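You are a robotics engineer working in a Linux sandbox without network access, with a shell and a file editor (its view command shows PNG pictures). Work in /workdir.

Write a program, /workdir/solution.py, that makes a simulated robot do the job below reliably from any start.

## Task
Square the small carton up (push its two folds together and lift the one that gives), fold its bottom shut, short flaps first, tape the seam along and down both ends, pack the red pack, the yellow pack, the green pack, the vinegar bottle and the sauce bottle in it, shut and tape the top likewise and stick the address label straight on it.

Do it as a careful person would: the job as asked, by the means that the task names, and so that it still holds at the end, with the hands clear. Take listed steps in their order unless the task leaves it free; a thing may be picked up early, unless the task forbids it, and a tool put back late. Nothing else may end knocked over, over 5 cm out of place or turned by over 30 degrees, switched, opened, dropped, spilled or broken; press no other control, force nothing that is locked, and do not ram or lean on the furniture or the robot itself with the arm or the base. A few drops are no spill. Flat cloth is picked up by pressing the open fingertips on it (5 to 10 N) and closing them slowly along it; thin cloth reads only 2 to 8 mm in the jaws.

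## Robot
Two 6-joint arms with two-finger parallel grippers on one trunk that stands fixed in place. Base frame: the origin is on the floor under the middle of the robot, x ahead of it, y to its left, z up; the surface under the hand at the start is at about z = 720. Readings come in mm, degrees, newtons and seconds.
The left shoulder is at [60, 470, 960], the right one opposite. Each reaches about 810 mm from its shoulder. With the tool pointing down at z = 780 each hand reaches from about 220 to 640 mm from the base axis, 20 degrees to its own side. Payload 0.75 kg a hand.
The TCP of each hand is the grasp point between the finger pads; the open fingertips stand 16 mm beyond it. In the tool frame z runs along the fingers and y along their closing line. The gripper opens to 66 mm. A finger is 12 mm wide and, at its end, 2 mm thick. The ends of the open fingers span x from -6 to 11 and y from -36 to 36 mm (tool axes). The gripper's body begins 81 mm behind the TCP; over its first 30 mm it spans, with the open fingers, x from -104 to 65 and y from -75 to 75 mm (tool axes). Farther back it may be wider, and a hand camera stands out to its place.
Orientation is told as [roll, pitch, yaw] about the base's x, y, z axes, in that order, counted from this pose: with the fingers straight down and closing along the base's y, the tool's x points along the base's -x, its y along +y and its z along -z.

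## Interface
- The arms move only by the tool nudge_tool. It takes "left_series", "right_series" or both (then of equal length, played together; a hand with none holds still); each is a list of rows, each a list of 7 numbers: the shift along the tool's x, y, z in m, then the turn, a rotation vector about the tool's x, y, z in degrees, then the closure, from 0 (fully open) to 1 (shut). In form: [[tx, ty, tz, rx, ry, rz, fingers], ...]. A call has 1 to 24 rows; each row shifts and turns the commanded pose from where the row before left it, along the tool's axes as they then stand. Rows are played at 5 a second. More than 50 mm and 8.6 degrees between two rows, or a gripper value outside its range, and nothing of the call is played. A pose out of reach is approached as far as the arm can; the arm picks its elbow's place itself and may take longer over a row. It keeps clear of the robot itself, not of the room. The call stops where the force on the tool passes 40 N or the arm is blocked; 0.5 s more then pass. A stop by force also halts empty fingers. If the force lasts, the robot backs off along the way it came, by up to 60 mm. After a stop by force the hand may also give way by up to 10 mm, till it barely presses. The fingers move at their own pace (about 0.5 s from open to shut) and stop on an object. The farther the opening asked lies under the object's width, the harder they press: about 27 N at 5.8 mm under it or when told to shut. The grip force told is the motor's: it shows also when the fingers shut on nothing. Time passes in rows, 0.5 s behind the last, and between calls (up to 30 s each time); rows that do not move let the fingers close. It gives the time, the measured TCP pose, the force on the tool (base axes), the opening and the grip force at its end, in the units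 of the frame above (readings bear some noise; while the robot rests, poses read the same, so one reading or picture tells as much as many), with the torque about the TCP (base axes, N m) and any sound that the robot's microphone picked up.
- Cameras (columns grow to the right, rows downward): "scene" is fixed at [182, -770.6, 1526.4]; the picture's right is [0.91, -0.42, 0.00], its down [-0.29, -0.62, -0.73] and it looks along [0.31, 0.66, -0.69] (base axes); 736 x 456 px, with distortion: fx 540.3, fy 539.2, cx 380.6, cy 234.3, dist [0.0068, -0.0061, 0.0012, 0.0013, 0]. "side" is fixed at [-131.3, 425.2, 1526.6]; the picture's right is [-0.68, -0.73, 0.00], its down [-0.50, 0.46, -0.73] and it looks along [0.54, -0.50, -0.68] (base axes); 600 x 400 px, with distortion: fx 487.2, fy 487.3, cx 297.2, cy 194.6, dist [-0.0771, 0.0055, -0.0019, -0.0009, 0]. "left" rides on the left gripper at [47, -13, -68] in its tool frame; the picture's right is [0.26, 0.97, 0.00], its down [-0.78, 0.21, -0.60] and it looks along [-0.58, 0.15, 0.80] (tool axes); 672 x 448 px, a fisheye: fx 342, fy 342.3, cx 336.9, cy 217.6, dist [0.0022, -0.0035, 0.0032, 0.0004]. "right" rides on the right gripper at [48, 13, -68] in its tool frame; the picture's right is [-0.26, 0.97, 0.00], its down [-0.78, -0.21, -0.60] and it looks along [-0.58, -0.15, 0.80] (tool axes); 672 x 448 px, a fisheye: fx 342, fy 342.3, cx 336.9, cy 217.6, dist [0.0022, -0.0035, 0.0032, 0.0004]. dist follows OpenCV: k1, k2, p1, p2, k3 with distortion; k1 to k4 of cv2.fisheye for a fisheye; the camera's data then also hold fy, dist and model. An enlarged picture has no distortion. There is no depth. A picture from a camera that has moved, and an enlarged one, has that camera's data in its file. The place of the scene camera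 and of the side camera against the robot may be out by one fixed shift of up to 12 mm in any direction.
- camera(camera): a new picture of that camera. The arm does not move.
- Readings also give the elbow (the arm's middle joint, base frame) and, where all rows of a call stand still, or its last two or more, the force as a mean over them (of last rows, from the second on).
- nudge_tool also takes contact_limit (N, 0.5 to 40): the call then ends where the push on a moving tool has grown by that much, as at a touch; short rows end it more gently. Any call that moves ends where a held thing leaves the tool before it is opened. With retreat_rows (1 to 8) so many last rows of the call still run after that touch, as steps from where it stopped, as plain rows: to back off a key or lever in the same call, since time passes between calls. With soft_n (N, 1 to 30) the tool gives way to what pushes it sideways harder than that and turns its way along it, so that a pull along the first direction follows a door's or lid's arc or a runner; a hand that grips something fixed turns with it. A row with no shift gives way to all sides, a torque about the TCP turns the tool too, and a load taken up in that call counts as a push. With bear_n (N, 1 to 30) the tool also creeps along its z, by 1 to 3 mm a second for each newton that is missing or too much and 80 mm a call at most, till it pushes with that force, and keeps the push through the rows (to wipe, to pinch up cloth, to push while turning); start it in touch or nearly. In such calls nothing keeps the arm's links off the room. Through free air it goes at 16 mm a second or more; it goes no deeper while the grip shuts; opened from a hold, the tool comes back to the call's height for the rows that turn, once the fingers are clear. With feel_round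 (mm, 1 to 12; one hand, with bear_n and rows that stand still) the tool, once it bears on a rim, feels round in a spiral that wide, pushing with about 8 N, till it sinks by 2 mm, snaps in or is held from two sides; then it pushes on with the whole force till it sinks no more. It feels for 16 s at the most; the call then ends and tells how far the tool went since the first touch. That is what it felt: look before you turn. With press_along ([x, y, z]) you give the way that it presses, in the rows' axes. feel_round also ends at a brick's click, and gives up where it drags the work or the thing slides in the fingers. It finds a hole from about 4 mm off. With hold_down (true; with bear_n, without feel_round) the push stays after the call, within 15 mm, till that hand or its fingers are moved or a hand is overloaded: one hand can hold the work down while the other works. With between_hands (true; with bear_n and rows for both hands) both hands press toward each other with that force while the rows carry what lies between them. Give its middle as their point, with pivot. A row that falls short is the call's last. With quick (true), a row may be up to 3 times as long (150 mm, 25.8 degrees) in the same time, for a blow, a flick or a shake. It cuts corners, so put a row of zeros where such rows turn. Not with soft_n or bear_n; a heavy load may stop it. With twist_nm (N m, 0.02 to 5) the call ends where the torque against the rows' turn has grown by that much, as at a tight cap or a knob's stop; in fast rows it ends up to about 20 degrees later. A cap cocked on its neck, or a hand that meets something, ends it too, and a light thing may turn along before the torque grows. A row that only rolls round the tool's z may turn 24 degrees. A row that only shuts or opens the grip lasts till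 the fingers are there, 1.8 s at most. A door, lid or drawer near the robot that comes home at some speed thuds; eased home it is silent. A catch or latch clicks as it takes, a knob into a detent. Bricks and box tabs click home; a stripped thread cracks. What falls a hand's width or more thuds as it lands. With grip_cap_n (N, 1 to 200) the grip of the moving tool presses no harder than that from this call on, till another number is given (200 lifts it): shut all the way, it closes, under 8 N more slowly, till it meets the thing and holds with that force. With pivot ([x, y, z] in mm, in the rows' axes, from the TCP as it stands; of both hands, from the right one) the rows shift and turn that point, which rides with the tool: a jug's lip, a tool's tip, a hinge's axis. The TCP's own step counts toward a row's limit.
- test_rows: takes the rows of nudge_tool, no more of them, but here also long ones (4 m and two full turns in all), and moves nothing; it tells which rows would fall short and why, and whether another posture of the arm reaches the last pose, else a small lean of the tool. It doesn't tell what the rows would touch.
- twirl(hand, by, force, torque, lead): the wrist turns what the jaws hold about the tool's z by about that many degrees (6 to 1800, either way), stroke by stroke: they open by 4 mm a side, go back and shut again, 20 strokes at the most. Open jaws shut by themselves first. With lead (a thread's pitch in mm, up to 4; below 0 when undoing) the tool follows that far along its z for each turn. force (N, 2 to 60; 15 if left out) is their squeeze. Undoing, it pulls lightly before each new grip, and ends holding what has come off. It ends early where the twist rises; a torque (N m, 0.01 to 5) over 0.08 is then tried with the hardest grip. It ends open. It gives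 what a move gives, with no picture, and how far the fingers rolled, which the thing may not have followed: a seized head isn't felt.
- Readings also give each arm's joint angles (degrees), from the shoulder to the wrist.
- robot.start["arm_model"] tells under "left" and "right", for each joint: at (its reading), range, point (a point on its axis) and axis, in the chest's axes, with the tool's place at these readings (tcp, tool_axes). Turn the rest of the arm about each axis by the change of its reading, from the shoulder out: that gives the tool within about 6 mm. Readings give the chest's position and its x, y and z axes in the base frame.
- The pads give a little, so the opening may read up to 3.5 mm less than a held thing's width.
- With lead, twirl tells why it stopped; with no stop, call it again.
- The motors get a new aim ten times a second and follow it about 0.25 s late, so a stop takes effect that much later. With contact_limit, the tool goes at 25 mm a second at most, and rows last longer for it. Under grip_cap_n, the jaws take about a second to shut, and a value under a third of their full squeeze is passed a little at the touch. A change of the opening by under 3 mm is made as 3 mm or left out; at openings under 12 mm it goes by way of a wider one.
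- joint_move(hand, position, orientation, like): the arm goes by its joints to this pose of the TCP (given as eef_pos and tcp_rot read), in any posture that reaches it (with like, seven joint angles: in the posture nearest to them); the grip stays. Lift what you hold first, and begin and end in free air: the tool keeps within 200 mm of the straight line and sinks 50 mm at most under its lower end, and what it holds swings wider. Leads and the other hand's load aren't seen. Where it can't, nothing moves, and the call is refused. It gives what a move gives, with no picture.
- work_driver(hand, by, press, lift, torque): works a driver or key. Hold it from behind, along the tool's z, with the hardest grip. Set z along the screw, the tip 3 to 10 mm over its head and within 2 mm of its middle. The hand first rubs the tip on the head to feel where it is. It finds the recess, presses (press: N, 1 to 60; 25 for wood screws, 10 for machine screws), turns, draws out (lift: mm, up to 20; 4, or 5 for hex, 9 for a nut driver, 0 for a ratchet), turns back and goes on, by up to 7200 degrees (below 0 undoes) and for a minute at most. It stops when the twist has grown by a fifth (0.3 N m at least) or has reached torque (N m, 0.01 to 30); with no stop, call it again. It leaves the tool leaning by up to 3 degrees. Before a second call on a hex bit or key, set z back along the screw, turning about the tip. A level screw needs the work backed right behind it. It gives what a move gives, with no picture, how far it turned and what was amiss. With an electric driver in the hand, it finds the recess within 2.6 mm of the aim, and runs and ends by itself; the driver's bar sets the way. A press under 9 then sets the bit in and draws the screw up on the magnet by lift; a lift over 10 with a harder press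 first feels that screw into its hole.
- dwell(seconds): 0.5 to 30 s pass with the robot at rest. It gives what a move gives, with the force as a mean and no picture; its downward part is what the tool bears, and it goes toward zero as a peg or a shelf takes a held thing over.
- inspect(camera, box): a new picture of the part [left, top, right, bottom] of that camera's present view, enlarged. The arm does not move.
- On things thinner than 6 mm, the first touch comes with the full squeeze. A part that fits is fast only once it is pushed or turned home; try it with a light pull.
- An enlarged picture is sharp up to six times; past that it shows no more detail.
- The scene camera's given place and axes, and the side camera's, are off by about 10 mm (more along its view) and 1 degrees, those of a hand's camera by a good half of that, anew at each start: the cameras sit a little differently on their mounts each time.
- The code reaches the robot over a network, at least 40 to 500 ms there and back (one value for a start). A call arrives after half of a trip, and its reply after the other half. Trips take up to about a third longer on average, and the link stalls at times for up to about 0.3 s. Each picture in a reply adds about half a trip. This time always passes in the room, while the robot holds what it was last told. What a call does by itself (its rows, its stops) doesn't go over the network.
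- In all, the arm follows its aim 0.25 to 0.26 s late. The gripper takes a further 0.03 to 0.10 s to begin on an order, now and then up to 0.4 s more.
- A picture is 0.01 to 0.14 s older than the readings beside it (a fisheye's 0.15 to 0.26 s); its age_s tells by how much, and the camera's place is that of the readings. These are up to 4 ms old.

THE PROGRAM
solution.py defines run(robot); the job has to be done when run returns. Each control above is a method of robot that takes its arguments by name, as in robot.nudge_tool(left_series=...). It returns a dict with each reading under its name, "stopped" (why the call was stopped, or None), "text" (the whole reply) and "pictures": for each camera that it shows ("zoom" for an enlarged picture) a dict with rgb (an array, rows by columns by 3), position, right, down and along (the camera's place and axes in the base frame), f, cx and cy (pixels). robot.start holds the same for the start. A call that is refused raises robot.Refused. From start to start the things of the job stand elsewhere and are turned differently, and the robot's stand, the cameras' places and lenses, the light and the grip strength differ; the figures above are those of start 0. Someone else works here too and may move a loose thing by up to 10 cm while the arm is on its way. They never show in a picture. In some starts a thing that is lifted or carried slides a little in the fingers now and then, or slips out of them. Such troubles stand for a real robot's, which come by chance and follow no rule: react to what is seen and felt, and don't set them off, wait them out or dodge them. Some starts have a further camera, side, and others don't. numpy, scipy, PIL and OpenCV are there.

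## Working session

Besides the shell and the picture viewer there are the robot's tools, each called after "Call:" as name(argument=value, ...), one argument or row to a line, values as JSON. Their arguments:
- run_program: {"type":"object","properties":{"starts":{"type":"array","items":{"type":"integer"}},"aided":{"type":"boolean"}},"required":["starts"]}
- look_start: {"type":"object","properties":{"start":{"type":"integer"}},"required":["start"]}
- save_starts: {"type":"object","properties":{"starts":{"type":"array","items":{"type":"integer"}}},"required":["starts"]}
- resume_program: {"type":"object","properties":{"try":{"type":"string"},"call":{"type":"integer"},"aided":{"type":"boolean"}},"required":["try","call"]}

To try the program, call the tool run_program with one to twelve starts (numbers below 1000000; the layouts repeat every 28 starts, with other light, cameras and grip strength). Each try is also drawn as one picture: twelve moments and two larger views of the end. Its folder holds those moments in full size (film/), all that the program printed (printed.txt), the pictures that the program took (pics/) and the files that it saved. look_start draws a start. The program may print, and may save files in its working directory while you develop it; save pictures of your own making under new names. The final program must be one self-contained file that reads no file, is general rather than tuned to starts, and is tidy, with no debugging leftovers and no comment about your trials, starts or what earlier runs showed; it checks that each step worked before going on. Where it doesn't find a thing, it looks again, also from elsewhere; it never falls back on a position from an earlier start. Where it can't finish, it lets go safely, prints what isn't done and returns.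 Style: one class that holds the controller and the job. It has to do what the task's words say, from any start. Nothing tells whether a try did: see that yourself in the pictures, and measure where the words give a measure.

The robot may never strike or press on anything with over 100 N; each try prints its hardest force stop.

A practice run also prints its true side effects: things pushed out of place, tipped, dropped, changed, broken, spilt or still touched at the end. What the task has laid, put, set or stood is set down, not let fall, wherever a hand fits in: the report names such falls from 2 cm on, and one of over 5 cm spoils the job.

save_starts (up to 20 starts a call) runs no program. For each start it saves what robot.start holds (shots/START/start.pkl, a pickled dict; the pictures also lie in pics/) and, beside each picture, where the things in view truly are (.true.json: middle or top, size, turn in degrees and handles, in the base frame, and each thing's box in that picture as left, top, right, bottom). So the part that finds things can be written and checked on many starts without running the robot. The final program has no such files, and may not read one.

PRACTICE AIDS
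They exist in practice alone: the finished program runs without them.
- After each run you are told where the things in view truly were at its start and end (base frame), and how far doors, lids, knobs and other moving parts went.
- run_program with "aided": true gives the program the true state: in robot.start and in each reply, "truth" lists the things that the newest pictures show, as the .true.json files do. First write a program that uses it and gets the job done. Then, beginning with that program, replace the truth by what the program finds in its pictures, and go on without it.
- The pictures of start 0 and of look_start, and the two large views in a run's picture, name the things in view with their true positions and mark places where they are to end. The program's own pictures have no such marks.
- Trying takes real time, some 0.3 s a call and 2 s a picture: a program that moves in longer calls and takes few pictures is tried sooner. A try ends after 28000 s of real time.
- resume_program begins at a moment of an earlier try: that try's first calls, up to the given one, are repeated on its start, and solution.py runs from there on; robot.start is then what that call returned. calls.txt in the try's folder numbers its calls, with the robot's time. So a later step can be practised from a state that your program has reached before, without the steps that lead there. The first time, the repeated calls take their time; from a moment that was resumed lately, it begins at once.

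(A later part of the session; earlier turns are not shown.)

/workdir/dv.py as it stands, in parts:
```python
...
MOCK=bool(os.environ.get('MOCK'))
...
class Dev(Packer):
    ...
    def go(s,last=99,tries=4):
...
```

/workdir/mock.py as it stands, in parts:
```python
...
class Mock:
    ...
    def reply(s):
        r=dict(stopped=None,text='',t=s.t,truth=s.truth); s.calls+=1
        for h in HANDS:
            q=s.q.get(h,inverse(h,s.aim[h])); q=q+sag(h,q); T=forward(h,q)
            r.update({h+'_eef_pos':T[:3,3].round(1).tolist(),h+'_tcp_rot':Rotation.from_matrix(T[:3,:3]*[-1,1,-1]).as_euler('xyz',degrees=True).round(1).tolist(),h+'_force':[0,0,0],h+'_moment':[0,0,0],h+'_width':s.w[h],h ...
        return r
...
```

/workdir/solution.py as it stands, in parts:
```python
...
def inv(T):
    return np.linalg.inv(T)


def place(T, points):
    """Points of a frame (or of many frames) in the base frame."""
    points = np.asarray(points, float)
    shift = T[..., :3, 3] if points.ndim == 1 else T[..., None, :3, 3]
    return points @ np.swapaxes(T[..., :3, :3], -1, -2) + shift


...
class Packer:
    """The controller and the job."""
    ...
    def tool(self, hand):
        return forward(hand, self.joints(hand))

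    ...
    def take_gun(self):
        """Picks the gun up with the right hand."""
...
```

View /workdir/view/m.png

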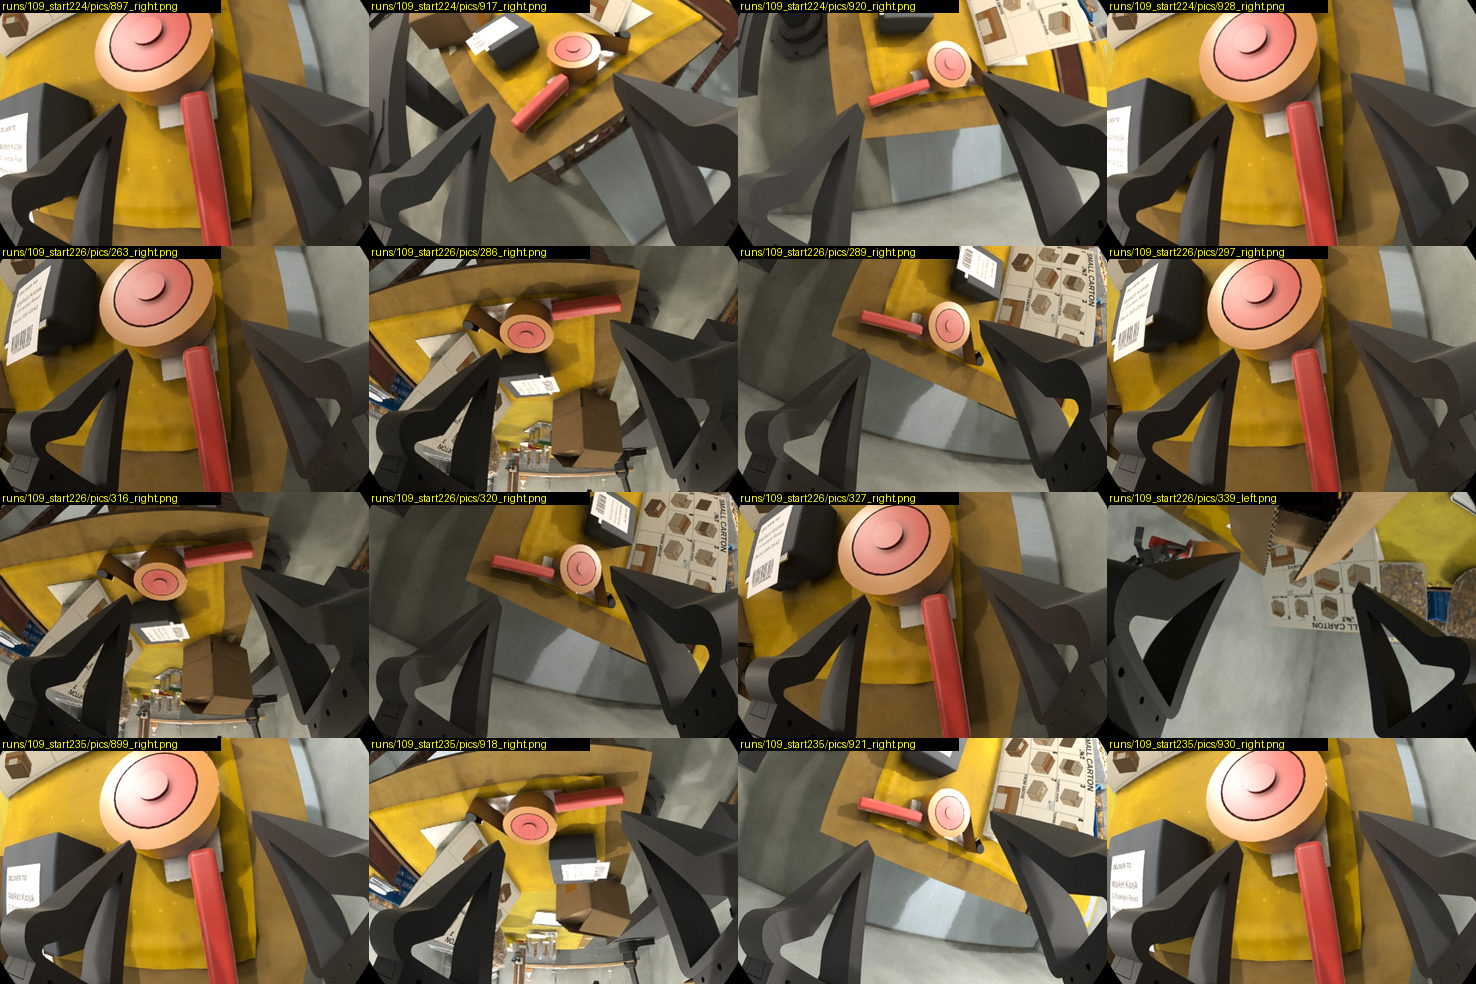

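```bash
cd /workdir; cat tools/sol; ls; cat dev.py 2>/dev/null | head -220
```

```text
#!/bin/bash
# usage: tools/sol < body   (dev solution with header)
cd /workdir; python3 build.py; (echo "import sys; sys.path.insert(0,'/workdir')"; echo "from dv import *"; cat) > solution.py; python3 -m py_compile solution.py job.py dv.py
__pycache__
arm.py
boxlib.py
build.py
cal
dev.py
dv.py
final.py
gunlib.py
job.py
kin.py
mock.py
pics
plan.py
rooms_raw.pkl
runs
shots
solution.py
src
st.pkl
st026.pkl
st030.pkl
st032.pkl
st036.pkl
st038.pkl
st039.pkl
st041.pkl
st041a.pkl
st042.pkl
st043.pkl
st045.pkl
st048.pkl
st051.pkl
st052.pkl
st054.pkl
st057.pkl
st058.pkl
st060.pkl
start0
tools
view
"""Development helpers (not part of the final program)."""
import numpy as np, json, pickle
from scipy.spatial.transform import Rotation as Rot
np.set_printoptions(precision=1,suppress=True,linewidth=160)
R0=np.diag([-1.,1,-1])
def unit(v):
    v=np.asarray(v,float); return v/np.linalg.norm(v)
def rpy2R(r): return Rot.from_euler('xyz',r,degrees=True).as_matrix()@R0
def R2rpy(R): return Rot.from_matrix(R@R0).as_euler('xyz',degrees=True)
def rv(v): return Rot.from_rotvec(v,degrees=True).as_matrix()
def Rz(a): return rv([0,0,a])
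def Ry(a): return rv([0,a,0])
def Rx(a): return rv([a,0,0])
def logR(R): return Rot.from_matrix(R).as_rotvec(degrees=True)
def frame(z,y=None,x=None):
    z=unit(z)
    if y is not None:
        y=unit(np.asarray(y,float)-z*(z@y)); x=np.cross(y,z)
    else:
        x=unit(np.asarray(x,float)-z*(z@x)); y=np.cross(z,x)
    return np.column_stack([x,y,z])
class Dev:
    def __init__(s,robot,cmd=None):
        s.robot=robot; s.r=robot.start; s.n=0
        s.cmd={h:s.pose(h) for h in('left','right')}
        s.grip={h:(0. if s.r[h+'_width']>64 else 1-s.r[h+'_width']/66 if s.r[h+'_gripper_force']<2 else 1.) for h in('left','right')}
        s.T={}; s.upd(s.r)
    def upd(s,r):
        for t in r.get('truth',[]): s.T[t['name']]=t
    def pose(s,h): return np.array(s.r[h+'_eef_pos'],float),rpy2R(s.r[h+'_tcp_rot'])
    def rows(s,h,way,grip):
        p,R=s.cmd[h]; out=[]
        for (q,Q),g in zip(way,grip):
            out.append([*(R.T@(q-p)/1000),*logR(R.T@Q),g]); p,R=q,Q
        return [[float(x) for x in r] for r in out]
    def path(s,ways,grips=None,quiet=False,**kw):
        n=len(next(iter(ways.values())))
        for i in range(0,n,24):
            a={}
            for h,w in ways.items():
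                g=(grips or {}).get(h,s.grip[h]); g=[g]*n if np.isscalar(g) else g
                a[h+'_series']=s.rows(h,w[i:i+24],g[i:i+24]); s.grip[h]=g[min(i+23,n-1)]
                s.cmd[h]=w[min(i+23,n-1)]
            s.r=s.robot.nudge_tool(**a,**kw); s.upd(s.r); s.heard=getattr(s,'heard','')+''.join(l[6:] for l in s.r['text'].split('\n') if l.startswith('heard'))
            if not quiet: s.show(ways)
            if s.r['stopped']:
                for h in ways: s.cmd[h]=s.pose(h)
                break
        return s.r
    def show(s,hands=('left','right')):
        r=s.r
        for h in hands:
            p,R=s.pose(h)
            print(f"t{r['t']:.0f} {h[0]} p{p} e{p-s.cmd[h][0]} er{logR(R@s.cmd[h][1].T)} F{np.array(r[h+'_force'])} w{r[h+'_width']} g{r[h+'_gripper_force']} q{np.array(r[h+'_joint angles']).round().astype(int)}",r['stopped'] or '')
        for k,v in r.items():
            if not k.startswith(('left_','right_','chest','left j','right j')) and k not in('t','text','stopped','truth','pictures'): print('   ',k,v)
    def go(s,left=None,right=None,step=40,turn=7,grips=None,**kw):
        tg={h:v for h,v in(('left',left),('right',right)) if v is not None}; n=1
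        for h,(p,R) in list(tg.items()):
            p0,Ra=s.cmd[h]; p=p0 if p is None else np.array(p,float); R=Ra if R is None else R; tg[h]=(p,R)
            n=max(n,int(np.ceil(np.linalg.norm(p-p0)/step)),int(np.ceil(np.linalg.norm(logR(Ra.T@R))/turn)))
        ways={}
        for h,(p,R) in tg.items():
            p0,Ra=s.cmd[h]; w=logR(Ra.T@R)
            ways[h]=[(p0+(p-p0)*k/n,Ra@rv(w*k/n)) for k in range(1,n+1)]
        return s.path(ways,grips,**kw)
    def setgrip(s,h,g,n=3,**kw): return s.path({h:[s.cmd[h]]*n},{h:g},**kw)
    def cam(s,c):
        r=s.robot.camera(camera=c); s.upd(r); return r
    def zoom(s,c,box):
        r=s.robot.inspect(camera=c,box=[int(b) for b in box]); s.upd(r); return r
    def zoomat(s,c,P,half):
        cam=s.robot.start['pictures'][c] if c in s.robot.start.get('pictures',{}) and c in('scene','side') else CAMS[c]
        u,v=project(cam,[P])[0]; H,W=cam['rgb'].shape[:2]
        return s.zoom(c,[max(0,u-half*1.6),max(0,v-half),min(W,u+half*1.6),min(H,v+half)])
    def truth(s,*keys):
        for t in s.r.get('truth',[]):
            if any(k in t['name'] for k in keys): print('   ',{k:v for k,v in t.items() if k not in('box','moves','shut_open','handles')})
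CAMS={}
def project(cam,P):
    P=np.atleast_2d(np.asarray(P,float))-np.array(cam['position'])
    X=P@np.array([cam['right'],cam['down'],cam['along']]).T
    x,y=X[:,0]/X[:,2],X[:,1]/X[:,2]; m=cam.get('model'); f=cam['f']; fy=cam.get('fy',f)
    if m=='fisheye':
        r=np.hypot(X[:,0],X[:,1]); th=np.arctan2(r,X[:,2]); k=cam['dist']
        td=th*(1+k[0]*th**2+k[1]*th**4+k[2]*th**6+k[3]*th**8); x,y=X[:,0]/r*td,X[:,1]/r*td
    elif m=='radial':
        k1,k2,p1,p2,k3=cam['dist']; r2=x*x+y*y; d=1+k1*r2+k2*r2**2+k3*r2**3
        x,y=x*d+2*p1*x*y+p2*(r2+2*x*x),y*d+p1*(r2+2*y*y)+2*p2*x*y
    return np.column_stack([f*x+cam['cx'],fy*y+cam['cy']])
def settle(d,tg,n=2,tol=1.5,**kw):
    """tg: hand->(p,R); move and correct by the readings"""
    d.go(**tg,quiet=True,**kw)
    for i in range(n):
        new={}
        for h,(p,R) in tg.items():
            q,Q=d.pose(h); e=np.array(p)-q; er=logR(R@Q.T)
            if np.linalg.norm(e)>tol or np.linalg.norm(er)>1: new[h]=(d.cmd[h][0]+e*.8,rv(er*.8)@d.cmd[h][1])
        if not new: break
        d.go(**new,quiet=True)
    for h,(p,R) in tg.items():
        q,Q=d.pose(h); print('settled',h,q,'err',q-p,logR(Q@R.T),'cmd-',d.cmd[h][0]-p,'F',np.array(d.r[h+'_force']))
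def ang(d):
    print('    ',{t['name'].replace('small carton ',''):t['now'] for t in d.r.get('truth',[]) if 'now' in t},[(t['centre'],t['yaw'],t['tilt']) for t in d.r.get('truth',[]) if t['name']=='small carton'])
import sys as _sys
def tolog():
    _sys.stdout=open('log.txt','w',buffering=1)
def ang(d):
    sh=lambda n:''.join(w[0] for w in n.split()[2:])
    print('    ',' '.join(f"{sh(t['name'])}:{t['now']:.1f}" for t in sorted(d.r.get('truth',[]),key=lambda t:t['name']) if 'now' in t),[(t['centre'],t['yaw'],t['tilt']) for t in d.r.get('truth',[]) if t['name']=='small carton'])
Z=np.array([0,0,1.])
def look(d,c='scene'):
    d.cam(c); sh=lambda n:''.join(w[0] for w in n.split()[2:])
    r=d.cam(c) if False else None
    print('    ',' '.join(f"{sh(t['name'])}:{t['now']:.1f}" for t in sorted(d.T.values(),key=lambda t:t['name']) if 'now' in t and abs(t['now'])>.3 and sh(t['name']) not in('bw',)),[(t['centre'],t['yaw'],t['tilt']) for t in d.T.values() if t['name']=='small carton'])
```

```bash
cd /workdir; grep -l -i "left the tool" runs/*/log.txt | while read f; do echo $f $(grep -c -i "left the tool" $f); done | tail -40; grep -h "gripped', 'gun" runs/10[5-8]*/log.txt | head -40
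```

```text
runs/043_start13/log.txt 1
runs/046_start13/log.txt 1
runs/072_start13/log.txt 1
runs/074_start13/log.txt 1
runs/107_start213/log.txt 2
      268 ('gripped', 'gun', 21.8) r e[ 1.3  0.2 -0.4] F[-3  1 -1] | bbf:50 fbf:49 lbf:87 lw:90 rbf:87 c[291, -160, 864] -42 90
      873 ('gripped', 'gun', 21.8) r e[-1.  -1.6 -1.3] F[ 3  1 -1] | btf:49 ftf:51 lbf:90 ltf:87 lw:90 rtf:87 c[422, -89, 790] -39 90
      241 ('gripped', 'gun', 21.8) r e[ 1.9  0.6 -2. ] F[1 1 1] | bbf:52 fbf:48 lbf:88 lw:89 rbf:88 c[280, -205, 864] -46 90
      861 ('gripped', 'gun', 21.8) r e[ 2.1 -1.1  0.6] F[1 0 0] | btf:48 ftf:52 lbf:90 ltf:88 lw:89 rtf:88 c[394, -124, 790] -45 90
      213 ('gripped', 'gun', 21.7) r e[-0.3 -0.6 -0.3] F[-3  2  0] | bbf:52 fbf:46 lbf:87 lw:89 rbf:88 c[278, -158, 864] -43 90
      939 ('gripped', 'gun', 21.7) r e[ 0.3 -0.1  0.1] F[2 1 1] | btf:47 ftf:52 lbf:90 ltf:87 lw:90 rtf:87 c[409, -30, 790] -41 90
      246 ('gripped', 'gun', 21.8) r e[-0.6  0.8  0.8] F[ 3 -1  1] | bbf:50 fbf:49 lbf:87 lw:90 rbf:87 c[312, -163, 864] -43 90
      878 ('gripped', 'gun', 21.7) r e[ 0.7  0.1 -0.2] F[-2  0  3] | btf:48 ftf:51 lbf:90 ltf:87 lw:90 rtf:87 c[433, -109, 790] -42 90
      326 ('gripped', 'gun', 21.8) r e[ 0.  -0.3  0.2] F[-3  1 -1] | bbf:52 fbf:48 lbf:88 lw:88 rbf:88 c[310, -162, 864] -42 90
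      966 ('gripped', 'gun', 22.0) r e[-0.8  0.1 -0.8] F[-1 -1  3] | btf:48 ftf:53 lbf:90 ltf:89 lw:88 rtf:88 c[428, -108, 790] -40 90
      265 ('gripped', 'gun', 21.9) r e[0.5 0.6 1.7] F[-2  2 -2] | bbf:50 fbf:49 lbf:87 lw:90 rbf:87 c[281, -163, 864] -43 90
      239 ('gripped', 'gun', 22.0) r e[-0.3  1.2  1.2] F[-1  0 -1] | bbf:51 fbf:48 lbf:87 lw:90 rbf:87 c[320, -161, 864] -43 90
      852 ('gripped', 'gun', 21.8) r e[1.2 0.8 0.6] F[-3 -1  2] | btf:47 ftf:52 lbf:90 ltf:87 lw:90 rtf:87 c[425, -88, 790] -41 90
      263 ('gripped', 'gun', 22.0) r e[ 0.8 -0.2  0.1] F[-3  1 -3] | bbf:52 fbf:48 lbf:88 lw:89 rbf:88 c[355, -174, 864] -44 90
      1004 ('gripped', 'gun', 21.8) r e[ 1.5 -0.3  1.9] F[ 1 -1 -1] | btf:47 ftf:52 lbf:90 ltf:88 lw:89 rtf:88 c[479, -80, 790] -44 90
      245 ('gripped', 'gun', 21.8) r e[ 2.7  0.  -0.9] F[2 0 0] | lbf:87 lw:90 c[309, -157, 864] -44 90
      889 ('gripped', 'gun', 21.8) r e[ 1.2 -0.7  0.1] F[0 0 0] | bbf:90 rtf:87 rw:90 c[434, -99, 790] -39 90
      241 ('gripped', 'gun', 21.8) r e[ 1.2 -0.8 -0.8] F[-2  0 -1] | ftf:1 lbf:87 lw:90 rw:90 c[313, -157, 864] -42 90
      874 ('gripped', 'gun', 21.8) r e[ 0.9  0.6 -0.1] F[-3  0  4] | bbf:90 rbf:90 rtf:87 rw:90 c[438, -88, 790] -41 90
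      298 ('gripped', 'gun', 21.8) r e[ 1.7 -0.3 -0.2] F[-2  2 -5] | ftf:2 lbf:88 rw:89 c[278, -157, 864] -44 90
      932 ('gripped', 'gun', 21.8) r e[0.4 0.4 0.2] F[-5 -2  6] | bbf:90 rbf:90 rtf:88 rw:89 c[420, -72, 790] -43 90
      281 ('gripped', 'gun', 21.6) r e[ 1.7  0.4 -0.1] F[-2  0 -2] | ftf:1 rw:90 c[283, -164, 864] -42 90
      907 ('gripped', 'gun', 21.6) r e[ 0.5 -0.3  1.2] F[-1  0  1] | bbf:90 rtf:87 rw:90 c[418, -78, 790] -42 90
      237 ('gripped', 'gun', 21.8) r e[0.5 0.7 0.6] F[ 0 -1  0] | lbf:88 lw:88 rw:88 c[328, -140, 864] -41 90
      868 ('gripped', 'gun', 21.8) r e[0.9 1.4 0.2] F[-3 -2  3] | bbf:90 rbf:90 rtf:88 rw:88 c[438, -103, 790] -41 90
      235 ('gripped', 'gun', 21.7) r e[ 1.3 -0.4 -0. ] F[-3  2 -2] | ftf:2 rbf:87 rw:90 c[302, -162, 864] -43 90
      848 ('gripped', 'gun', 21.7) r e[ 0.2  0.4 -0. ] F[-2 -2  4] | bbf:90 rtf:87 rw:90 c[429, -41, 790] -37 90
      246 ('gripped', 'gun', 21.7) r e[ 1.9  0.1 -1.1] F[1 0 0] | ftf:1 lbf:88 rw:88 c[274, -160, 864] -42 90
      892 ('gripped', 'gun', 21.7) r e[2.5 0.  1.7] F[-2 -2  0] | bbf:90 rtf:88 rw:88 c[413, -77, 790] -41 90
      268 ('gripped', 'gun', 21.6) r e[ 0.8  0.5 -1.8] F[ 1 -2  0] | lbf:87 lw:89 c[282, -156, 864] -44 90
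      900 ('gripped', 'gun', 21.6) r e[ 2.1 -0.9  1.3] F[0 1 0] | rw:89 c[422, -88, 790] -42 90
      269 ('gripped', 'gun', 21.8) r e[ 0.4 -0.3  0.5] F[-3  2 -3] | ftf:1 rbf:87 rw:90 c[288, -156, 864] -43 90
      409 ('gripped', 'gun', 21.6) r e[1.1 0.2 0.2] F[-3  2 -4] | fbf:90 ftf:2 rw:90 c[288, -157, 864] -43 90
      1135 ('gripped', 'gun', 21.6) r e[ 0.6 -0.5  0.2] F[ 3  2 -1] | bbf:90 rtf:87 rw:90 c[409, -24, 790] -41 90
      238 ('gripped', 'gun', 22.0) r e[ 1.5  0.6 -0. ] F[-2  1 -5] | ftf:1 lbf:88 rw:88 c[283, -157, 864] -42 90
      856 ('gripped', 'gun', 22.0) r e[1.8 1.1 0.1] F[-3 -2  3] | bbf:90 rbf:90 rtf:89 rw:88 c[423, -93, 790] -42 90
      241 ('gripped', 'gun', 21.8) r e[0.2 1.6 1.2] F[ 0 -1  0] | ftf:1 rbf:87 rw:90 c[365, -176, 864] -43 90
      982 ('gripped', 'gun', 21.8) r e[1.2 0.3 1. ] F[-3 -3  3] | bbf:90 btf:48 rbf:90 rtf:87 rw:90 c[481, -88, 790] -41 90
      235 ('gripped', 'gun', 21.7) r e[ 0.9 -0.7 -0.2] F[-3  2 -4] | ftf:1 lbf:87 rbf:87 c[327, -147, 864] -44 90
      324 ('gripped', 'gun', 21.7) r e[-0.7  1.7  1.6] F[1 0 0] | ftf:2 lbf:90 lw:90 c[326, -148, 864] -44 90
```

```bash
cd /workdir; cat dv.py; grep -n "def hover" -A32 src/*.py | cut -d- -f3- ; grep -n -B3 -A12 "left the tool" runs/107_start213/log.txt | cut -c1-220 | head -60
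```

```text
"""Dev harness around job.Packer (not part of the final program)."""
import sys,pickle,os,time,traceback
import numpy as np
np.set_printoptions(precision=1,suppress=True,linewidth=170)
import job
from job import *
def tolog(): sys.stdout=open('log.txt','w',buffering=1)
class Spy:
    """wraps the robot: counts calls, keeps truths"""
    def __init__(s,robot,n=0):
        s.r=robot; s.start=robot.start; s.Refused=robot.Refused; s.T={}; s.n=n; s.note(robot.start)
    def note(s,r):
        s.last=r
        for t in r.get('truth',[]): s.T[t['name']]=t
    def __getattr__(s,k):
        f=getattr(s.r,k)
        def g(**a):
            r=f(**a); s.n+=1; s.note(r)
            if r.get('stopped'): print('   STOP',s.n,r['stopped'][:140])
            for key in r:
                if 'approached' in key: print('   SHORT',s.n,key,r[key])
            return r
        return g
def lv(t,z=TABLE): return level(t['centre'][0],t['centre'][1],z,t['yaw'])
def room(G):
    E=level(G[0,3]-213,G[1,3],TABLE,6.7); C=E@pose((392,235,0))
    return {'far side':E@pose((0,-G[1,3],0)),'card':C,'card top':C}
def world(T):
    W={'flat carton':lv(T['small carton'])@pose((75,0,0))}
    for n in PACKS+BOTTLES: W[n]=lv(T[n],726)
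    W['tray']=lv(T['yellow pack'])@pose((40,0,0)); W['label']=lv(T['address label'],795); W['feeder']=lv(T['address label'])@pose((0,28,0))
    W['gun']=lv(T['red tape gun']) if 'red tape gun' in T else level(W['feeder'][0,3]+20,W['feeder'][1,3]-160,TABLE,12)
    return {**W,**room(W['gun'])}
def world_of(k,T):
    import glob
    F=[f for f in sorted(glob.glob('/workdir/runs/1*_start*/s1.pkl')+glob.glob('/workdir/runs/093_start*/s1.pkl')) if int(f.split('start')[1].split('/')[0])%28==k]
    if F: return pickle.load(open(F[-1],'rb'))['things']
    W=world(T); x=pickle.load(open('/workdir/rooms_raw.pkl','rb'))[k]['far side'][0,3]+5; y=W['gun'][1,3]
    if k==16: x=300
    W['gun']=level(x+215-.115*y,y,TABLE,12); W['far side']=level(x,0,TABLE,6.5); W['card']=W['card top']=level(x+400-.115*(y+245),y+245,TABLE,6); return W
MOCK=bool(os.environ.get('MOCK'))
TRUE={'flat carton':'small carton','box':'small carton','gun':'red tape gun','label':'address label'}
class Dev(Packer):
    def __init__(s,robot,state=None):
        s.V=[]; s.sounds=[]; s.heard=''; s.sunk=0.; s.first=0; s.quiet=False
        Packer.__init__(s,Spy(robot))
        if state:
            d=pickle.load(open(state,'rb')); s.robot.T={**d.pop('_T'),**s.robot.T}; s.robot.n=d.pop('_n'); s.__dict__.update(d)
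            if MOCK: s.robot.r.aim=dict(s.aim)
    def save(s,name):
        d={k:v for k,v in s.__dict__.items() if k not in('robot','V') and not callable(v)}; d['reply']={k:v for k,v in s.reply.items() if k not in('pictures','truth')}
        pickle.dump(dict(d,_T=s.robot.T,_n=s.robot.n),open(name+'.pkl','wb')); pickle.dump(s.V,open('views.pkl','wb'))
    def take(s,r):
        Packer.take(s,r); s.sounds+=[line for line in r['text'].split('\n') if line.startswith('heard')]
    def carton(s):
        T={t['name']:t for t in s.robot.last.get('truth',[])}; sh=lambda n:''.join(w[0] for w in n.split()[2:])
        c=T.get('small carton'); return ' '.join(f"{sh(n)}:{t['now']:.0f}" for n,t in sorted(T.items()) if 'now' in t and 'carton' in n and abs(t['now'])>.5 and sh(n)!='bw')+(f" c{[int(x) for x in c['centre']]} {c['yaw']:.0f} {c['tilt']}" if c else '')
    def note(s,tag,hands=HANDS,frame=None):
        if MOCK: return
        F=frame if frame is not None else s.things.get('box',s.things.get('flat carton',np.eye(4))); R=F[:3,:3].T
        print('     ',s.robot.n,tag,*[f"{h[0]} e{R@(s.tool(h)-s.wanted(h))[:3,3]} F{(R@s.reply[h+'_force']).round().astype(int)}" for h in hands],'|',s.carton(),*s.sounds); s.sounds=[]
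    def gunnote(s,tag,box,grip):
        if MOCK: return
        t=s.tool('right'); R=box[:3,:3].T
        print('     ',s.robot.n,*(tag if isinstance(tag,tuple) else [tag]),"roller",place(inv(box)@t@inv(grip),ROLLER),'F',(R@s.reply['right_force']).round().astype(int),'w',s.reply['right_width'],'|',s.carton()[-22:],*s.sounds); s.sounds=[]
    def view_of(s,hand,pic):
        v=Packer.view_of(s,hand,pic); v['n']=s.robot.n
        if not MOCK: s.V.append(dict({k:x for k,x in v.items() if k not in('rgb','image')},gains=s.gains[hand],things=dict(s.things),flaps=s.flaps.copy(),shear=s.shear,taken=dict(s.taken),shapes=dict(s.shapes),truth={t['name']:t for t in s.robot.last.get('truth',[])},step=s.first))
        return v
    def survey(s):
        if MOCK:
            s.swing({h:np.array(q,float) for h,q in zip(HANDS,SURVEY[-1])}); s.things=world_of(s.robot.r.k,s.robot.T)
            s.seat={h:pose([47,-13*SIDE[h],-68],axes([-.58,.15*SIDE[h],.8],x=np.array([.26*SIDE[h],.97,0]))) for h in HANDS}; return
        s.side='side' in s.robot.start['pictures']; Packer.survey(s); print('zero',*[s.zero[h] for h in HANDS])
    def calibrate(s,V):
        n=Packer.calibrate(s,V); s.V[-len(V):]=[dict(o,**{k:v[k] for k in('pose','tool','joints')}) for o,v in zip(s.V[-len(V):],V)]; print('agreeing',n); return n
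    def fit(s,name,views,guess,slack,spread=None):
        if MOCK: return guess,np.zeros(9),1.
        r=Packer.fit(s,name,views,guess,slack,spread); s.lastviews=[v['n'] for v in views]; return r
    def find(s,name,*a):
        if MOCK: s.support=1
        return True if MOCK else Packer.find(s,name,*a)
    def roll_tape(s,box,way,until=None):
        r=Packer.roll_tape(s,box,way,until)
        if MOCK: s.silence=[0]
        return MOCK or r
    def touch_down(s,*h):
        if not MOCK: return Packer.touch_down(s,*h)
        s.shift(dict.fromkeys(h,-18*Z))
    def has_lost(s,h): return False if MOCK else Packer.has_lost(s,h)
    def is_taped(s): return True if MOCK else Packer.is_taped(s)
    def tapenote(s,facing,box,way):
        if facing and way[0][0]==way[1][0]:
            m=np.fmax.reduce(likeness(seen_at(facing,place(box,[(way[0][0],0,z) for z in range(66,-10,-4)])),'tape')); print('   tail',[v['n'] for v in facing],''.join('?' if np.isnan(x) else str(min(9,int(x*10))) for x in m))
    def adopt(s,name,T,ch,sup):
        if MOCK: return True
        old=s.things.get(name); ok=Packer.adopt(s,name,T,ch,sup); t=s.robot.T.get(TRUE.get(name,name)); out=f"   {'saw' if ok else 'MISS'} {name} {s.lastviews[-3:]} {sup:.2f} at {T[:3,3].round().astype(int)} {yaw_of(T):.0f}"
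        if old is not None: out+=f" moved {(T-old)[:3,3]} {wrap(yaw_of(T)-yaw_of(old),180):.1f}"
        if t:
            c=place(T,{'box':(0,75,0),'flat carton':(-75,0,2)}.get(name,s.shapes[name][1])); out+=f" err {c-t['centre']} {0 if name in BOTTLES else wrap(yaw_of(T)-t['yaw'],180):.1f}"
        if name=='box': out+=f" sh {s.shear:.0f} {s.flaps.ravel().round().astype(int)} | {s.carton().split(' c[')[0]}"
        print(out,*s.sounds); s.sounds=[]; return ok
    def seize(s,hand,name,grip,points,widths): Packer.seize(s,hand,name,grip,points,(0,99) if MOCK else widths)
    def inhand(s,hand):
        if not MOCK and s.taken[hand][0]!='gun': s.photos(hand); print('   inhand',s.robot.n,s.reply[hand+'_width'])
    def packed_check(s,name):
        if MOCK: return
        v=s.photos('right'); T,_,sup=s.fit(name,v,s.things[name],0,(5,5,3,0,6,4)); t=s.robot.T.get(name)
        print('   packed',name,s.robot.n,'%.2f'%sup,(inv(s.things[name])@T)[:3,3],'true',place(inv(s.frame('box')),t['centre']),t['tilt'])
    def see(s,tag,at):
        if not MOCK and tag in('hover','out','free'): s.photos('right')
        s.lab(tag,at,HANDS)
    def lab(p,tag,F,hands=('right',)):
        if MOCK: return
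        if tag=='off': p.photos('right')
        t={t['name']:t for t in p.robot.last.get('truth',[])}.get('address label')
        print('     ',p.robot.n,tag,*([place(inv(F),t['centre']),'yaw',round(wrap(t['yaw']-yaw_of(F))),'tilt',t['tilt'],t['foot_top_z']] if t else []),*[f"{h[0]} e{F[:3,:3].T@(p.tool(h)-p.wanted(h))[:3,3]} w{p.reply[h+'_width']}" for h in hands],*p.sounds); p.sounds=[]
    def open_sleeve(s,st,h):
        if MOCK:
            F=s.things['flat carton']; o=s.tool; s.tool=s.wanted
            try: return Packer.open_sleeve(s,st,h)
            finally: del s.tool
        return Packer.open_sleeve(s,st,h)
    def go(s,last=99,tries=4):
        S=s.steps()
        while s.first<min(last,len(S)):
            title,step,needs=S[s.first]; print(f'== {s.first} {title} call {s.robot.n} t {s.reply["t"]:.0f} cpu {time.process_time():.0f}'); s.save(f's{s.first}'); left=[tries]
            def counted():
                left[0]-=1
                try: step()
                except Exception as e:
                    if not isinstance(e,Trouble): traceback.print_exc(file=sys.stdout)
                    print('   at call',s.robot.n,'in',' < '.join(f.name for f in traceback.extract_tb(e.__traceback__)[:0:-1]))
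                    if left[0]<=0: print('GIVEN UP',title,e); raise SystemExit
                    raise
            try: ok=s.attempt(title,counted,needs)
            except SystemExit: ok=False
            if not ok: print('FAILED',title); s.save('sx'); return
            s.first+=1
        print(f'== end call {s.robot.n} t {s.reply["t"]:.0f} cpu {time.process_time():.0f}'); s.save(f's{s.first}')
def guard(f):
    def run(robot):
        if not MOCK: tolog()
        try: f(robot)
        except Exception: traceback.print_exc(file=sys.stdout)
    return run
def fixedpix(pic,P):
    d=np.array(P,float)-pic['position']; z=d@pic['along']; return np.array([pic['cx']+pic['f']*(d@pic['right'])/z,pic['cy']+pic['f']*(d@pic['down'])/z]),z
def zoomat(p,cam,P,r):
    if MOCK: return
    pic=p.__dict__.setdefault('cams',{}).get(cam)
    if pic is None: pic=p.cams[cam]=p.robot.camera(camera=cam)['pictures'][cam]
    (x,y),z=fixedpix(pic,P); k=r*pic['f']/z; H,W=pic['rgb'].shape[:2]
    p.robot.inspect(camera=cam,box=[int(max(0,x-k*1.3)),int(max(0,y-k)),int(min(W,x+k*1.3)),int(min(H,y+k))])
src/m_plan.py:119:    def hover(self, name, targets, opening):
        """Brings hands to poses, given in a thing's level frame, and makes sure from there where the thing is."""
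        self.travel({h: self.frame(name) @ T for h, T in targets.items()}, opening=dict.fromkeys(targets, opening))
        self.settle({h: self.frame(name) @ T for h, T in targets.items()}, tolerance=2)
        self.confirm(name, *targets)
        return self.frame(name)

    def come_down(self, targets, height, opening):
        """Brings hands to poses in free air from straight above."""
        above = {h: pose(height * Z) @ T for h, T in targets.items()}
        self.travel(above, opening=dict.fromkeys(targets, opening))
        self.settle(above, tolerance=2)
        self.settle(targets, tolerance=2)

    def rest(self, *hands):
        self.travel({h: REST for h in hands or HANDS}, opening={h: OPENING for h in hands or HANDS
                                                                if not len(self.held[h])})
173-   grip 0.24 [-5.8 -0.2  3.7] [ 0.  -9.6 -0. ]
174-      444 [150  12  82   0   0] 0 roller [150.8  -0.9  13.2] F [ 2  5 -4] w 21.7 | 325, -152, 864] -44 90
175-      445 [134  12  82   0   0] 0 roller [134.9   1.1  13.2] F [ 2  5 -5] w 21.7 | 325, -152, 864] -44 90
176:   STOP 446 stopped in row 3 (right hand): the held thing left the tool; the commanded pose is now the measured one
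177-   at call 446 in drive < follow < roll_tape < roll_tape < start_tape < tape_seam
178:GIVEN UP taping the bottom a move ended early (stopped in row 3 (right hand): the held thing left the tool; the commanded pose is now the measured one)
179-FAILED taping the bottom
```

```bash
cd /workdir; grep -h -i "slipped\|not in the jaws" runs/*/log.txt | sort | uniq -c; sed -n '100,180p' runs/107_start213/log.txt | cut -c1-170 | grep -v "roller \["; for f in runs/09[4-9]*/log.txt runs/10*/log.txt; do echo -n "$(basename $(dirname $f)) "; grep "   grip " $f | awk '{gsub(/[][]/," "); printf "(%s %s %s) ", $3,$5,$7}'; echo; done | grep "("
```

```text
      1 GIVEN UP standing it bottom up the carton slipped
      4 Trouble in standing it bottom up: the carton slipped
   saw gun [232] 0.25 at [ 542 -482  717] 13 moved [ 1.1  1.8 -0.6] -0.5 err [ 6.9  7.7 -2.6] 1.2
      235 ('gripped', 'gun', 21.7) r e[ 0.9 -0.7 -0.2] F[-3  2 -4] | ftf:1 lbf:87 rbf:87 c[327, -147, 864] -44 90
   saw box [241] 0.38 at [380 -88 866] -44 moved [-3.4  0.9  3.3] -1.3 err [1.  5.4 2.1] 0.1 sh 0 [-3  0 -1  0 87 87 50 48] | bbf:50 fbf:49 lbf:87 lw:90 rbf:87
   grip 0.27 [-3.8 -0.6  0.3] [ 0.2  1.2 -0. ]
   at call 277 in drive < follow < roll_tape < roll_tape < tape_seam
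Trouble in taping the bottom: a pose is out of the right arm's reach
   STOP 280 stopped in row 6 (right hand): the force on the tool passed its limit at 40 N (the readings are from after the stop); the commanded pose is 
While letting go: a move ended early (stopped in row 6 (right hand): the force on the tool passed its limit at 40 N (the readings are from after the stop); the commanded 
      290 touch r e[0.3 0.4 0.7] F[-2  1  1] | bbf:90 fbf:90 lbf:90 lw:90 rbf:90 c[326, -148, 864] -44 90 heard: rip heard: snap
      291 touch r e[0.7 0.2 1.1] F[-3  1  0] | bbf:90 fbf:90 lbf:90 lw:90 rbf:90 c[326, -148, 864] -44 90
      292 touch r e[ 1.3  0.3 -1.4] F[ -4   3 -10] | bbf:90 fbf:90 lbf:90 lw:90 rbf:90 c[326, -148, 864] -44 90
      293 touch r e[ 2.9  1.7 -4.4] F[ -8   6 -21] | bbf:90 fbf:90 lbf:90 lw:90 rbf:90 c[326, -148, 864] -44 90
      294 ('down', 3) r e[ 0.7  0.1 -0.1] F[ 4 -2  1] | bbf:90 fbf:90 lbf:90 lw:90 rbf:90 c[326, -148, 864] -44 90
   saw box [303, 304] 0.23 at [383 -87 864] -42 moved [ 1.4  0.9 -0.9] 0.8 err [ 6.5  5.6 -0.5] 1.6 sh 0 [-5  0 -1  0 90 90 90 90] | bbf:90 btf:1 fbf:90 lbf:90 lw:90 rbf:
   saw gun [308, 311] 0.23 at [ 546 -481  720] 14 moved [4.3 1.7 2.3] 0.4 err [ 5.1  5.4 -0.3] 1.6
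room 7 0
   saw gun [319] 0.25 at [ 547 -479  719] 14 moved [ 0.9  1.4 -0.4] 0.1 err [ 6.1  6.8 -0.7] 1.7
      324 ('gripped', 'gun', 21.7) r e[-0.7  1.7  1.6] F[1 0 0] | ftf:2 lbf:90 lw:90 c[326, -148, 864] -44 90
   saw box [330] 0.33 at [378 -85 867] -43 moved [-5.3  2.3  3.2] -0.8 err [0.4 8.7 2.7] 0.7 sh 0 [-5  0 -1  0 90 90 90 90] | bbf:90 fbf:90 lbf:90 lw:90
   grip 0.30 [-0.5 -0.5 -2.3] [ 0.1  1.1 -0. ]
   at call 367 in drive < follow < roll_tape < roll_tape < tape_seam
Trouble in taping the bottom: a pose is out of the right arm's reach
      384 touch r e[ 0.9  0.2 -1.4] F[-3  1  1] | bbf:90 fbf:90 lbf:90 lw:90 c[326, -150, 864] -44 90 heard: snap
      385 touch r e[ 1.1  0.3 -1.5] F[-2  1  1] | bbf:90 fbf:90 lbf:90 lw:90 c[326, -150, 864] -44 90
      386 touch r e[ 1.1 -0.1 -1.5] F[-2  2  1] | bbf:90 fbf:90 lbf:90 lw:90 c[326, -150, 864] -44 90
      387 touch r e[ 0.9  0.  -2. ] F[-2  1  1] | bbf:90 fbf:90 lbf:90 lw:90 c[326, -150, 864] -44 90
      388 touch r e[ 0.9 -0.2 -2. ] F[-4  2 -3] | bbf:90 fbf:90 lbf:90 lw:90 c[326, -150, 864] -44 90
      389 touch r e[ 2.   0.6 -5.1] F[ -7   5 -15] | bbf:90 fbf:90 lbf:90 lw:90 c[326, -150, 864] -44 90
      390 touch r e[ 3.3  1.5 -8.2] F[-12  10 -32] | bbf:90 fbf:90 lbf:90 lw:90 c[326, -150, 864] -44 90
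      391 ('down', -2) r e[ 0.8  0.3 -0. ] F[ 3 -2  7] | bbf:90 fbf:90 lbf:90 lw:90 c[326, -150, 864] -44 90
   saw box [400, 401] 0.22 at [383 -89 864] -43 moved [ 2.9 -3.3 -1.4] 0.3 err [ 6.7  5.6 -0.3] 1.4 sh 0 [-5  0 -1 -1 90 90 90 90] | bbf:90 fbf:90 lbf:90 lw:90 rbf:90 rw:
   saw gun [405, 408] 0.24 at [ 552 -478  721] 14 moved [4.7 0.7 1.4] -0.2 err [5.7 5.5 0.7] 1.6
room 9 0
   saw gun [416] 0.25 at [ 551 -478  720] 14 moved [-0.3  0.9 -1.1] 0.1 err [ 5.5  6.4 -0.4] 1.6
      419 ('gripped', 'gun', 21.7) r e[ 0.4 -0.1 -0. ] F[-3  1 -3] | ftf:2 lbf:90 lw:90 c[326, -150, 864] -44 90
   saw box [427] 0.35 at [379 -87 866] -43 moved [-4.8  2.3  2. ] -0.6 err [1.3 8.4 1.7] 0.8 sh 0 [-5  0 -1 -1 90 90 90 90] | bbf:90 fbf:90 lbf:90 lw:90
   grip 0.24 [-5.8 -0.2  3.7] [ 0.  -9.6 -0. ]
   STOP 446 stopped in row 3 (right hand): the held thing left the tool; the commanded pose is now the measured one
   at call 446 in drive < follow < roll_tape < roll_tape < start_tape < tape_seam
GIVEN UP taping the bottom a move ended early (stopped in row 3 (right hand): the held thing left the tool; the commanded pose is now the measured one)
FAILED taping the bottom
095_start0 (0.26 0.9 -0.2) (0.14 0. -0.) 
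096_start0 (0.05 0.1 -0.) 
098_start0 (0.5 -7.4 2.3) 
099_start0 (-1.7 -4.7 2.) 
100_start5 (2.3 10. -2.6) 
100_start7 (-1.8 -3.8 1.4) (-1.4 -5.5 1.8) 
102_start1 (3.4 9.6 -2.4) (2.7 8.7 -2.9) 
102_start11 (-1.4 10.5 -3.2) (-0.8 8. -1.6) 
102_start16 (4.4 0.6 1.) (5.3 -2.7 1.4) 
102_start17 (-5.2 10.2 -3.) (-2.9 10. -3.7) 
102_start2 (-3.7 13. -3.7) 
102_start21 (3.8 -1. 0.8) (0.5 4.5 -1.) (-0.7 6.1 -1.5) 
102_start25 (-1.6 -2.1 1.5) (0.3 -8.5 2.8) (0.7 -8.1 2.8) 
102_start6 (0.9 13.4 -3.2) 
102_start8 (-0.5 11.2 -2.) 
102_start9 (-1. -3.7 1.8) (1.6 -2.6 1.1) (0.6 -6.9 2.1) 
103_start17 (-4.3 10.4 -2.9) 
106_start143 (-0.7 -1.1 1.1) (1.6 4.7 0.3) 
106_start148 (-1.6 6.9 -1.9) (0.4 -6.4 2.2) 
106_start153 (1.7 7.5 -1.3) (0.7 9.5 -2.7) 
106_start158 (-0.9 11. -2.9) (-1.4 11.8 -3.9) 
106_start163 (2. 3.6 0.8) (3.1 2.1 0.7) 
106_start177 (1.9 5.9 -1.3) 
106_start190 (-4.1 9.4 -1.9) (-2.7 8. -1.7) 
106_start195 (1.9 0.7 1.) (2. -2.3 1.7) 
107_start196 (-1.3 8.1 -2.7) (-0.2 11.9 -3.2) 
107_start198 (-0.3 -6.4 1.9) (1.1 -5.1 1.4) 
107_start200 (-3.8 3.4 -0.3) (-2.7 3.7 -0.1) 
107_start201 (-2. 9.3 -3.1) (-2.1 5.7 -2.) 
107_start202 (-1.3 -2.2 0.8) (-2.6 3.7 -1.2) 
107_start205 (-1.2 10.7 -3.2) (1.1 7.7 -2.6) 
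107_start206 (-1.4 9.4 -2.6) (-3.3 -20.9 0.7) 
107_start208 (-0.9 6.6 -2.3) (-0.2 9.6 -2.8) 
107_start210 (1.1 -4.4 1.7) (0.6 -3.5 1.5) (-0.6 -3.8 1.7) 
107_start211 (-2.5 -5.1 1.8) (-3.4 -6.5 2.4) 
107_start212 (-1.1 2.1 0.7) (-3.6 8.3 -2.3) 
107_start213 (-3.8 0.3 1.2) (-0.5 -2.3 1.1) (-5.8 3.7 -9.6) 
```

```bash
cd /workdir; cat >> dv.py <<'E'
def _gunlog(s,tag):
    t={t['name']:t for t in s.robot.last.get('truth',[])}.get('red tape gun'); T=s.tool('right')
    print('      G',s.robot.n,tag,'tool',T[:3,3],'w',s.reply['right_width'],'g',s.reply['right_gripper_force'],'F',np.round(s.reply['right_force']),*([ 'gun in tool',place(inv(T),t['centre']),t['centre'],t['yaw'],t['tilt'],t.get('foot_top_z')] if t else []),*s.sounds); s.sounds=[]
def _take_gun(s):
    if MOCK: return Packer.take_gun(s)
    def take(r):
        Dev.take(s,r); _gunlog(s,'')
    s.take=take
    try: Packer.take_gun(s)
    finally: del s.take
Dev.take_gun=_take_gun
E
tools/sol <<'E'
@guard
def run(robot): Dev(robot).go(tries=4)
E
cat solution.py
```

```text
import sys; sys.path.insert(0,'/workdir')
from dv import *
@guard
def run(robot): Dev(robot).go(tries=4)
```

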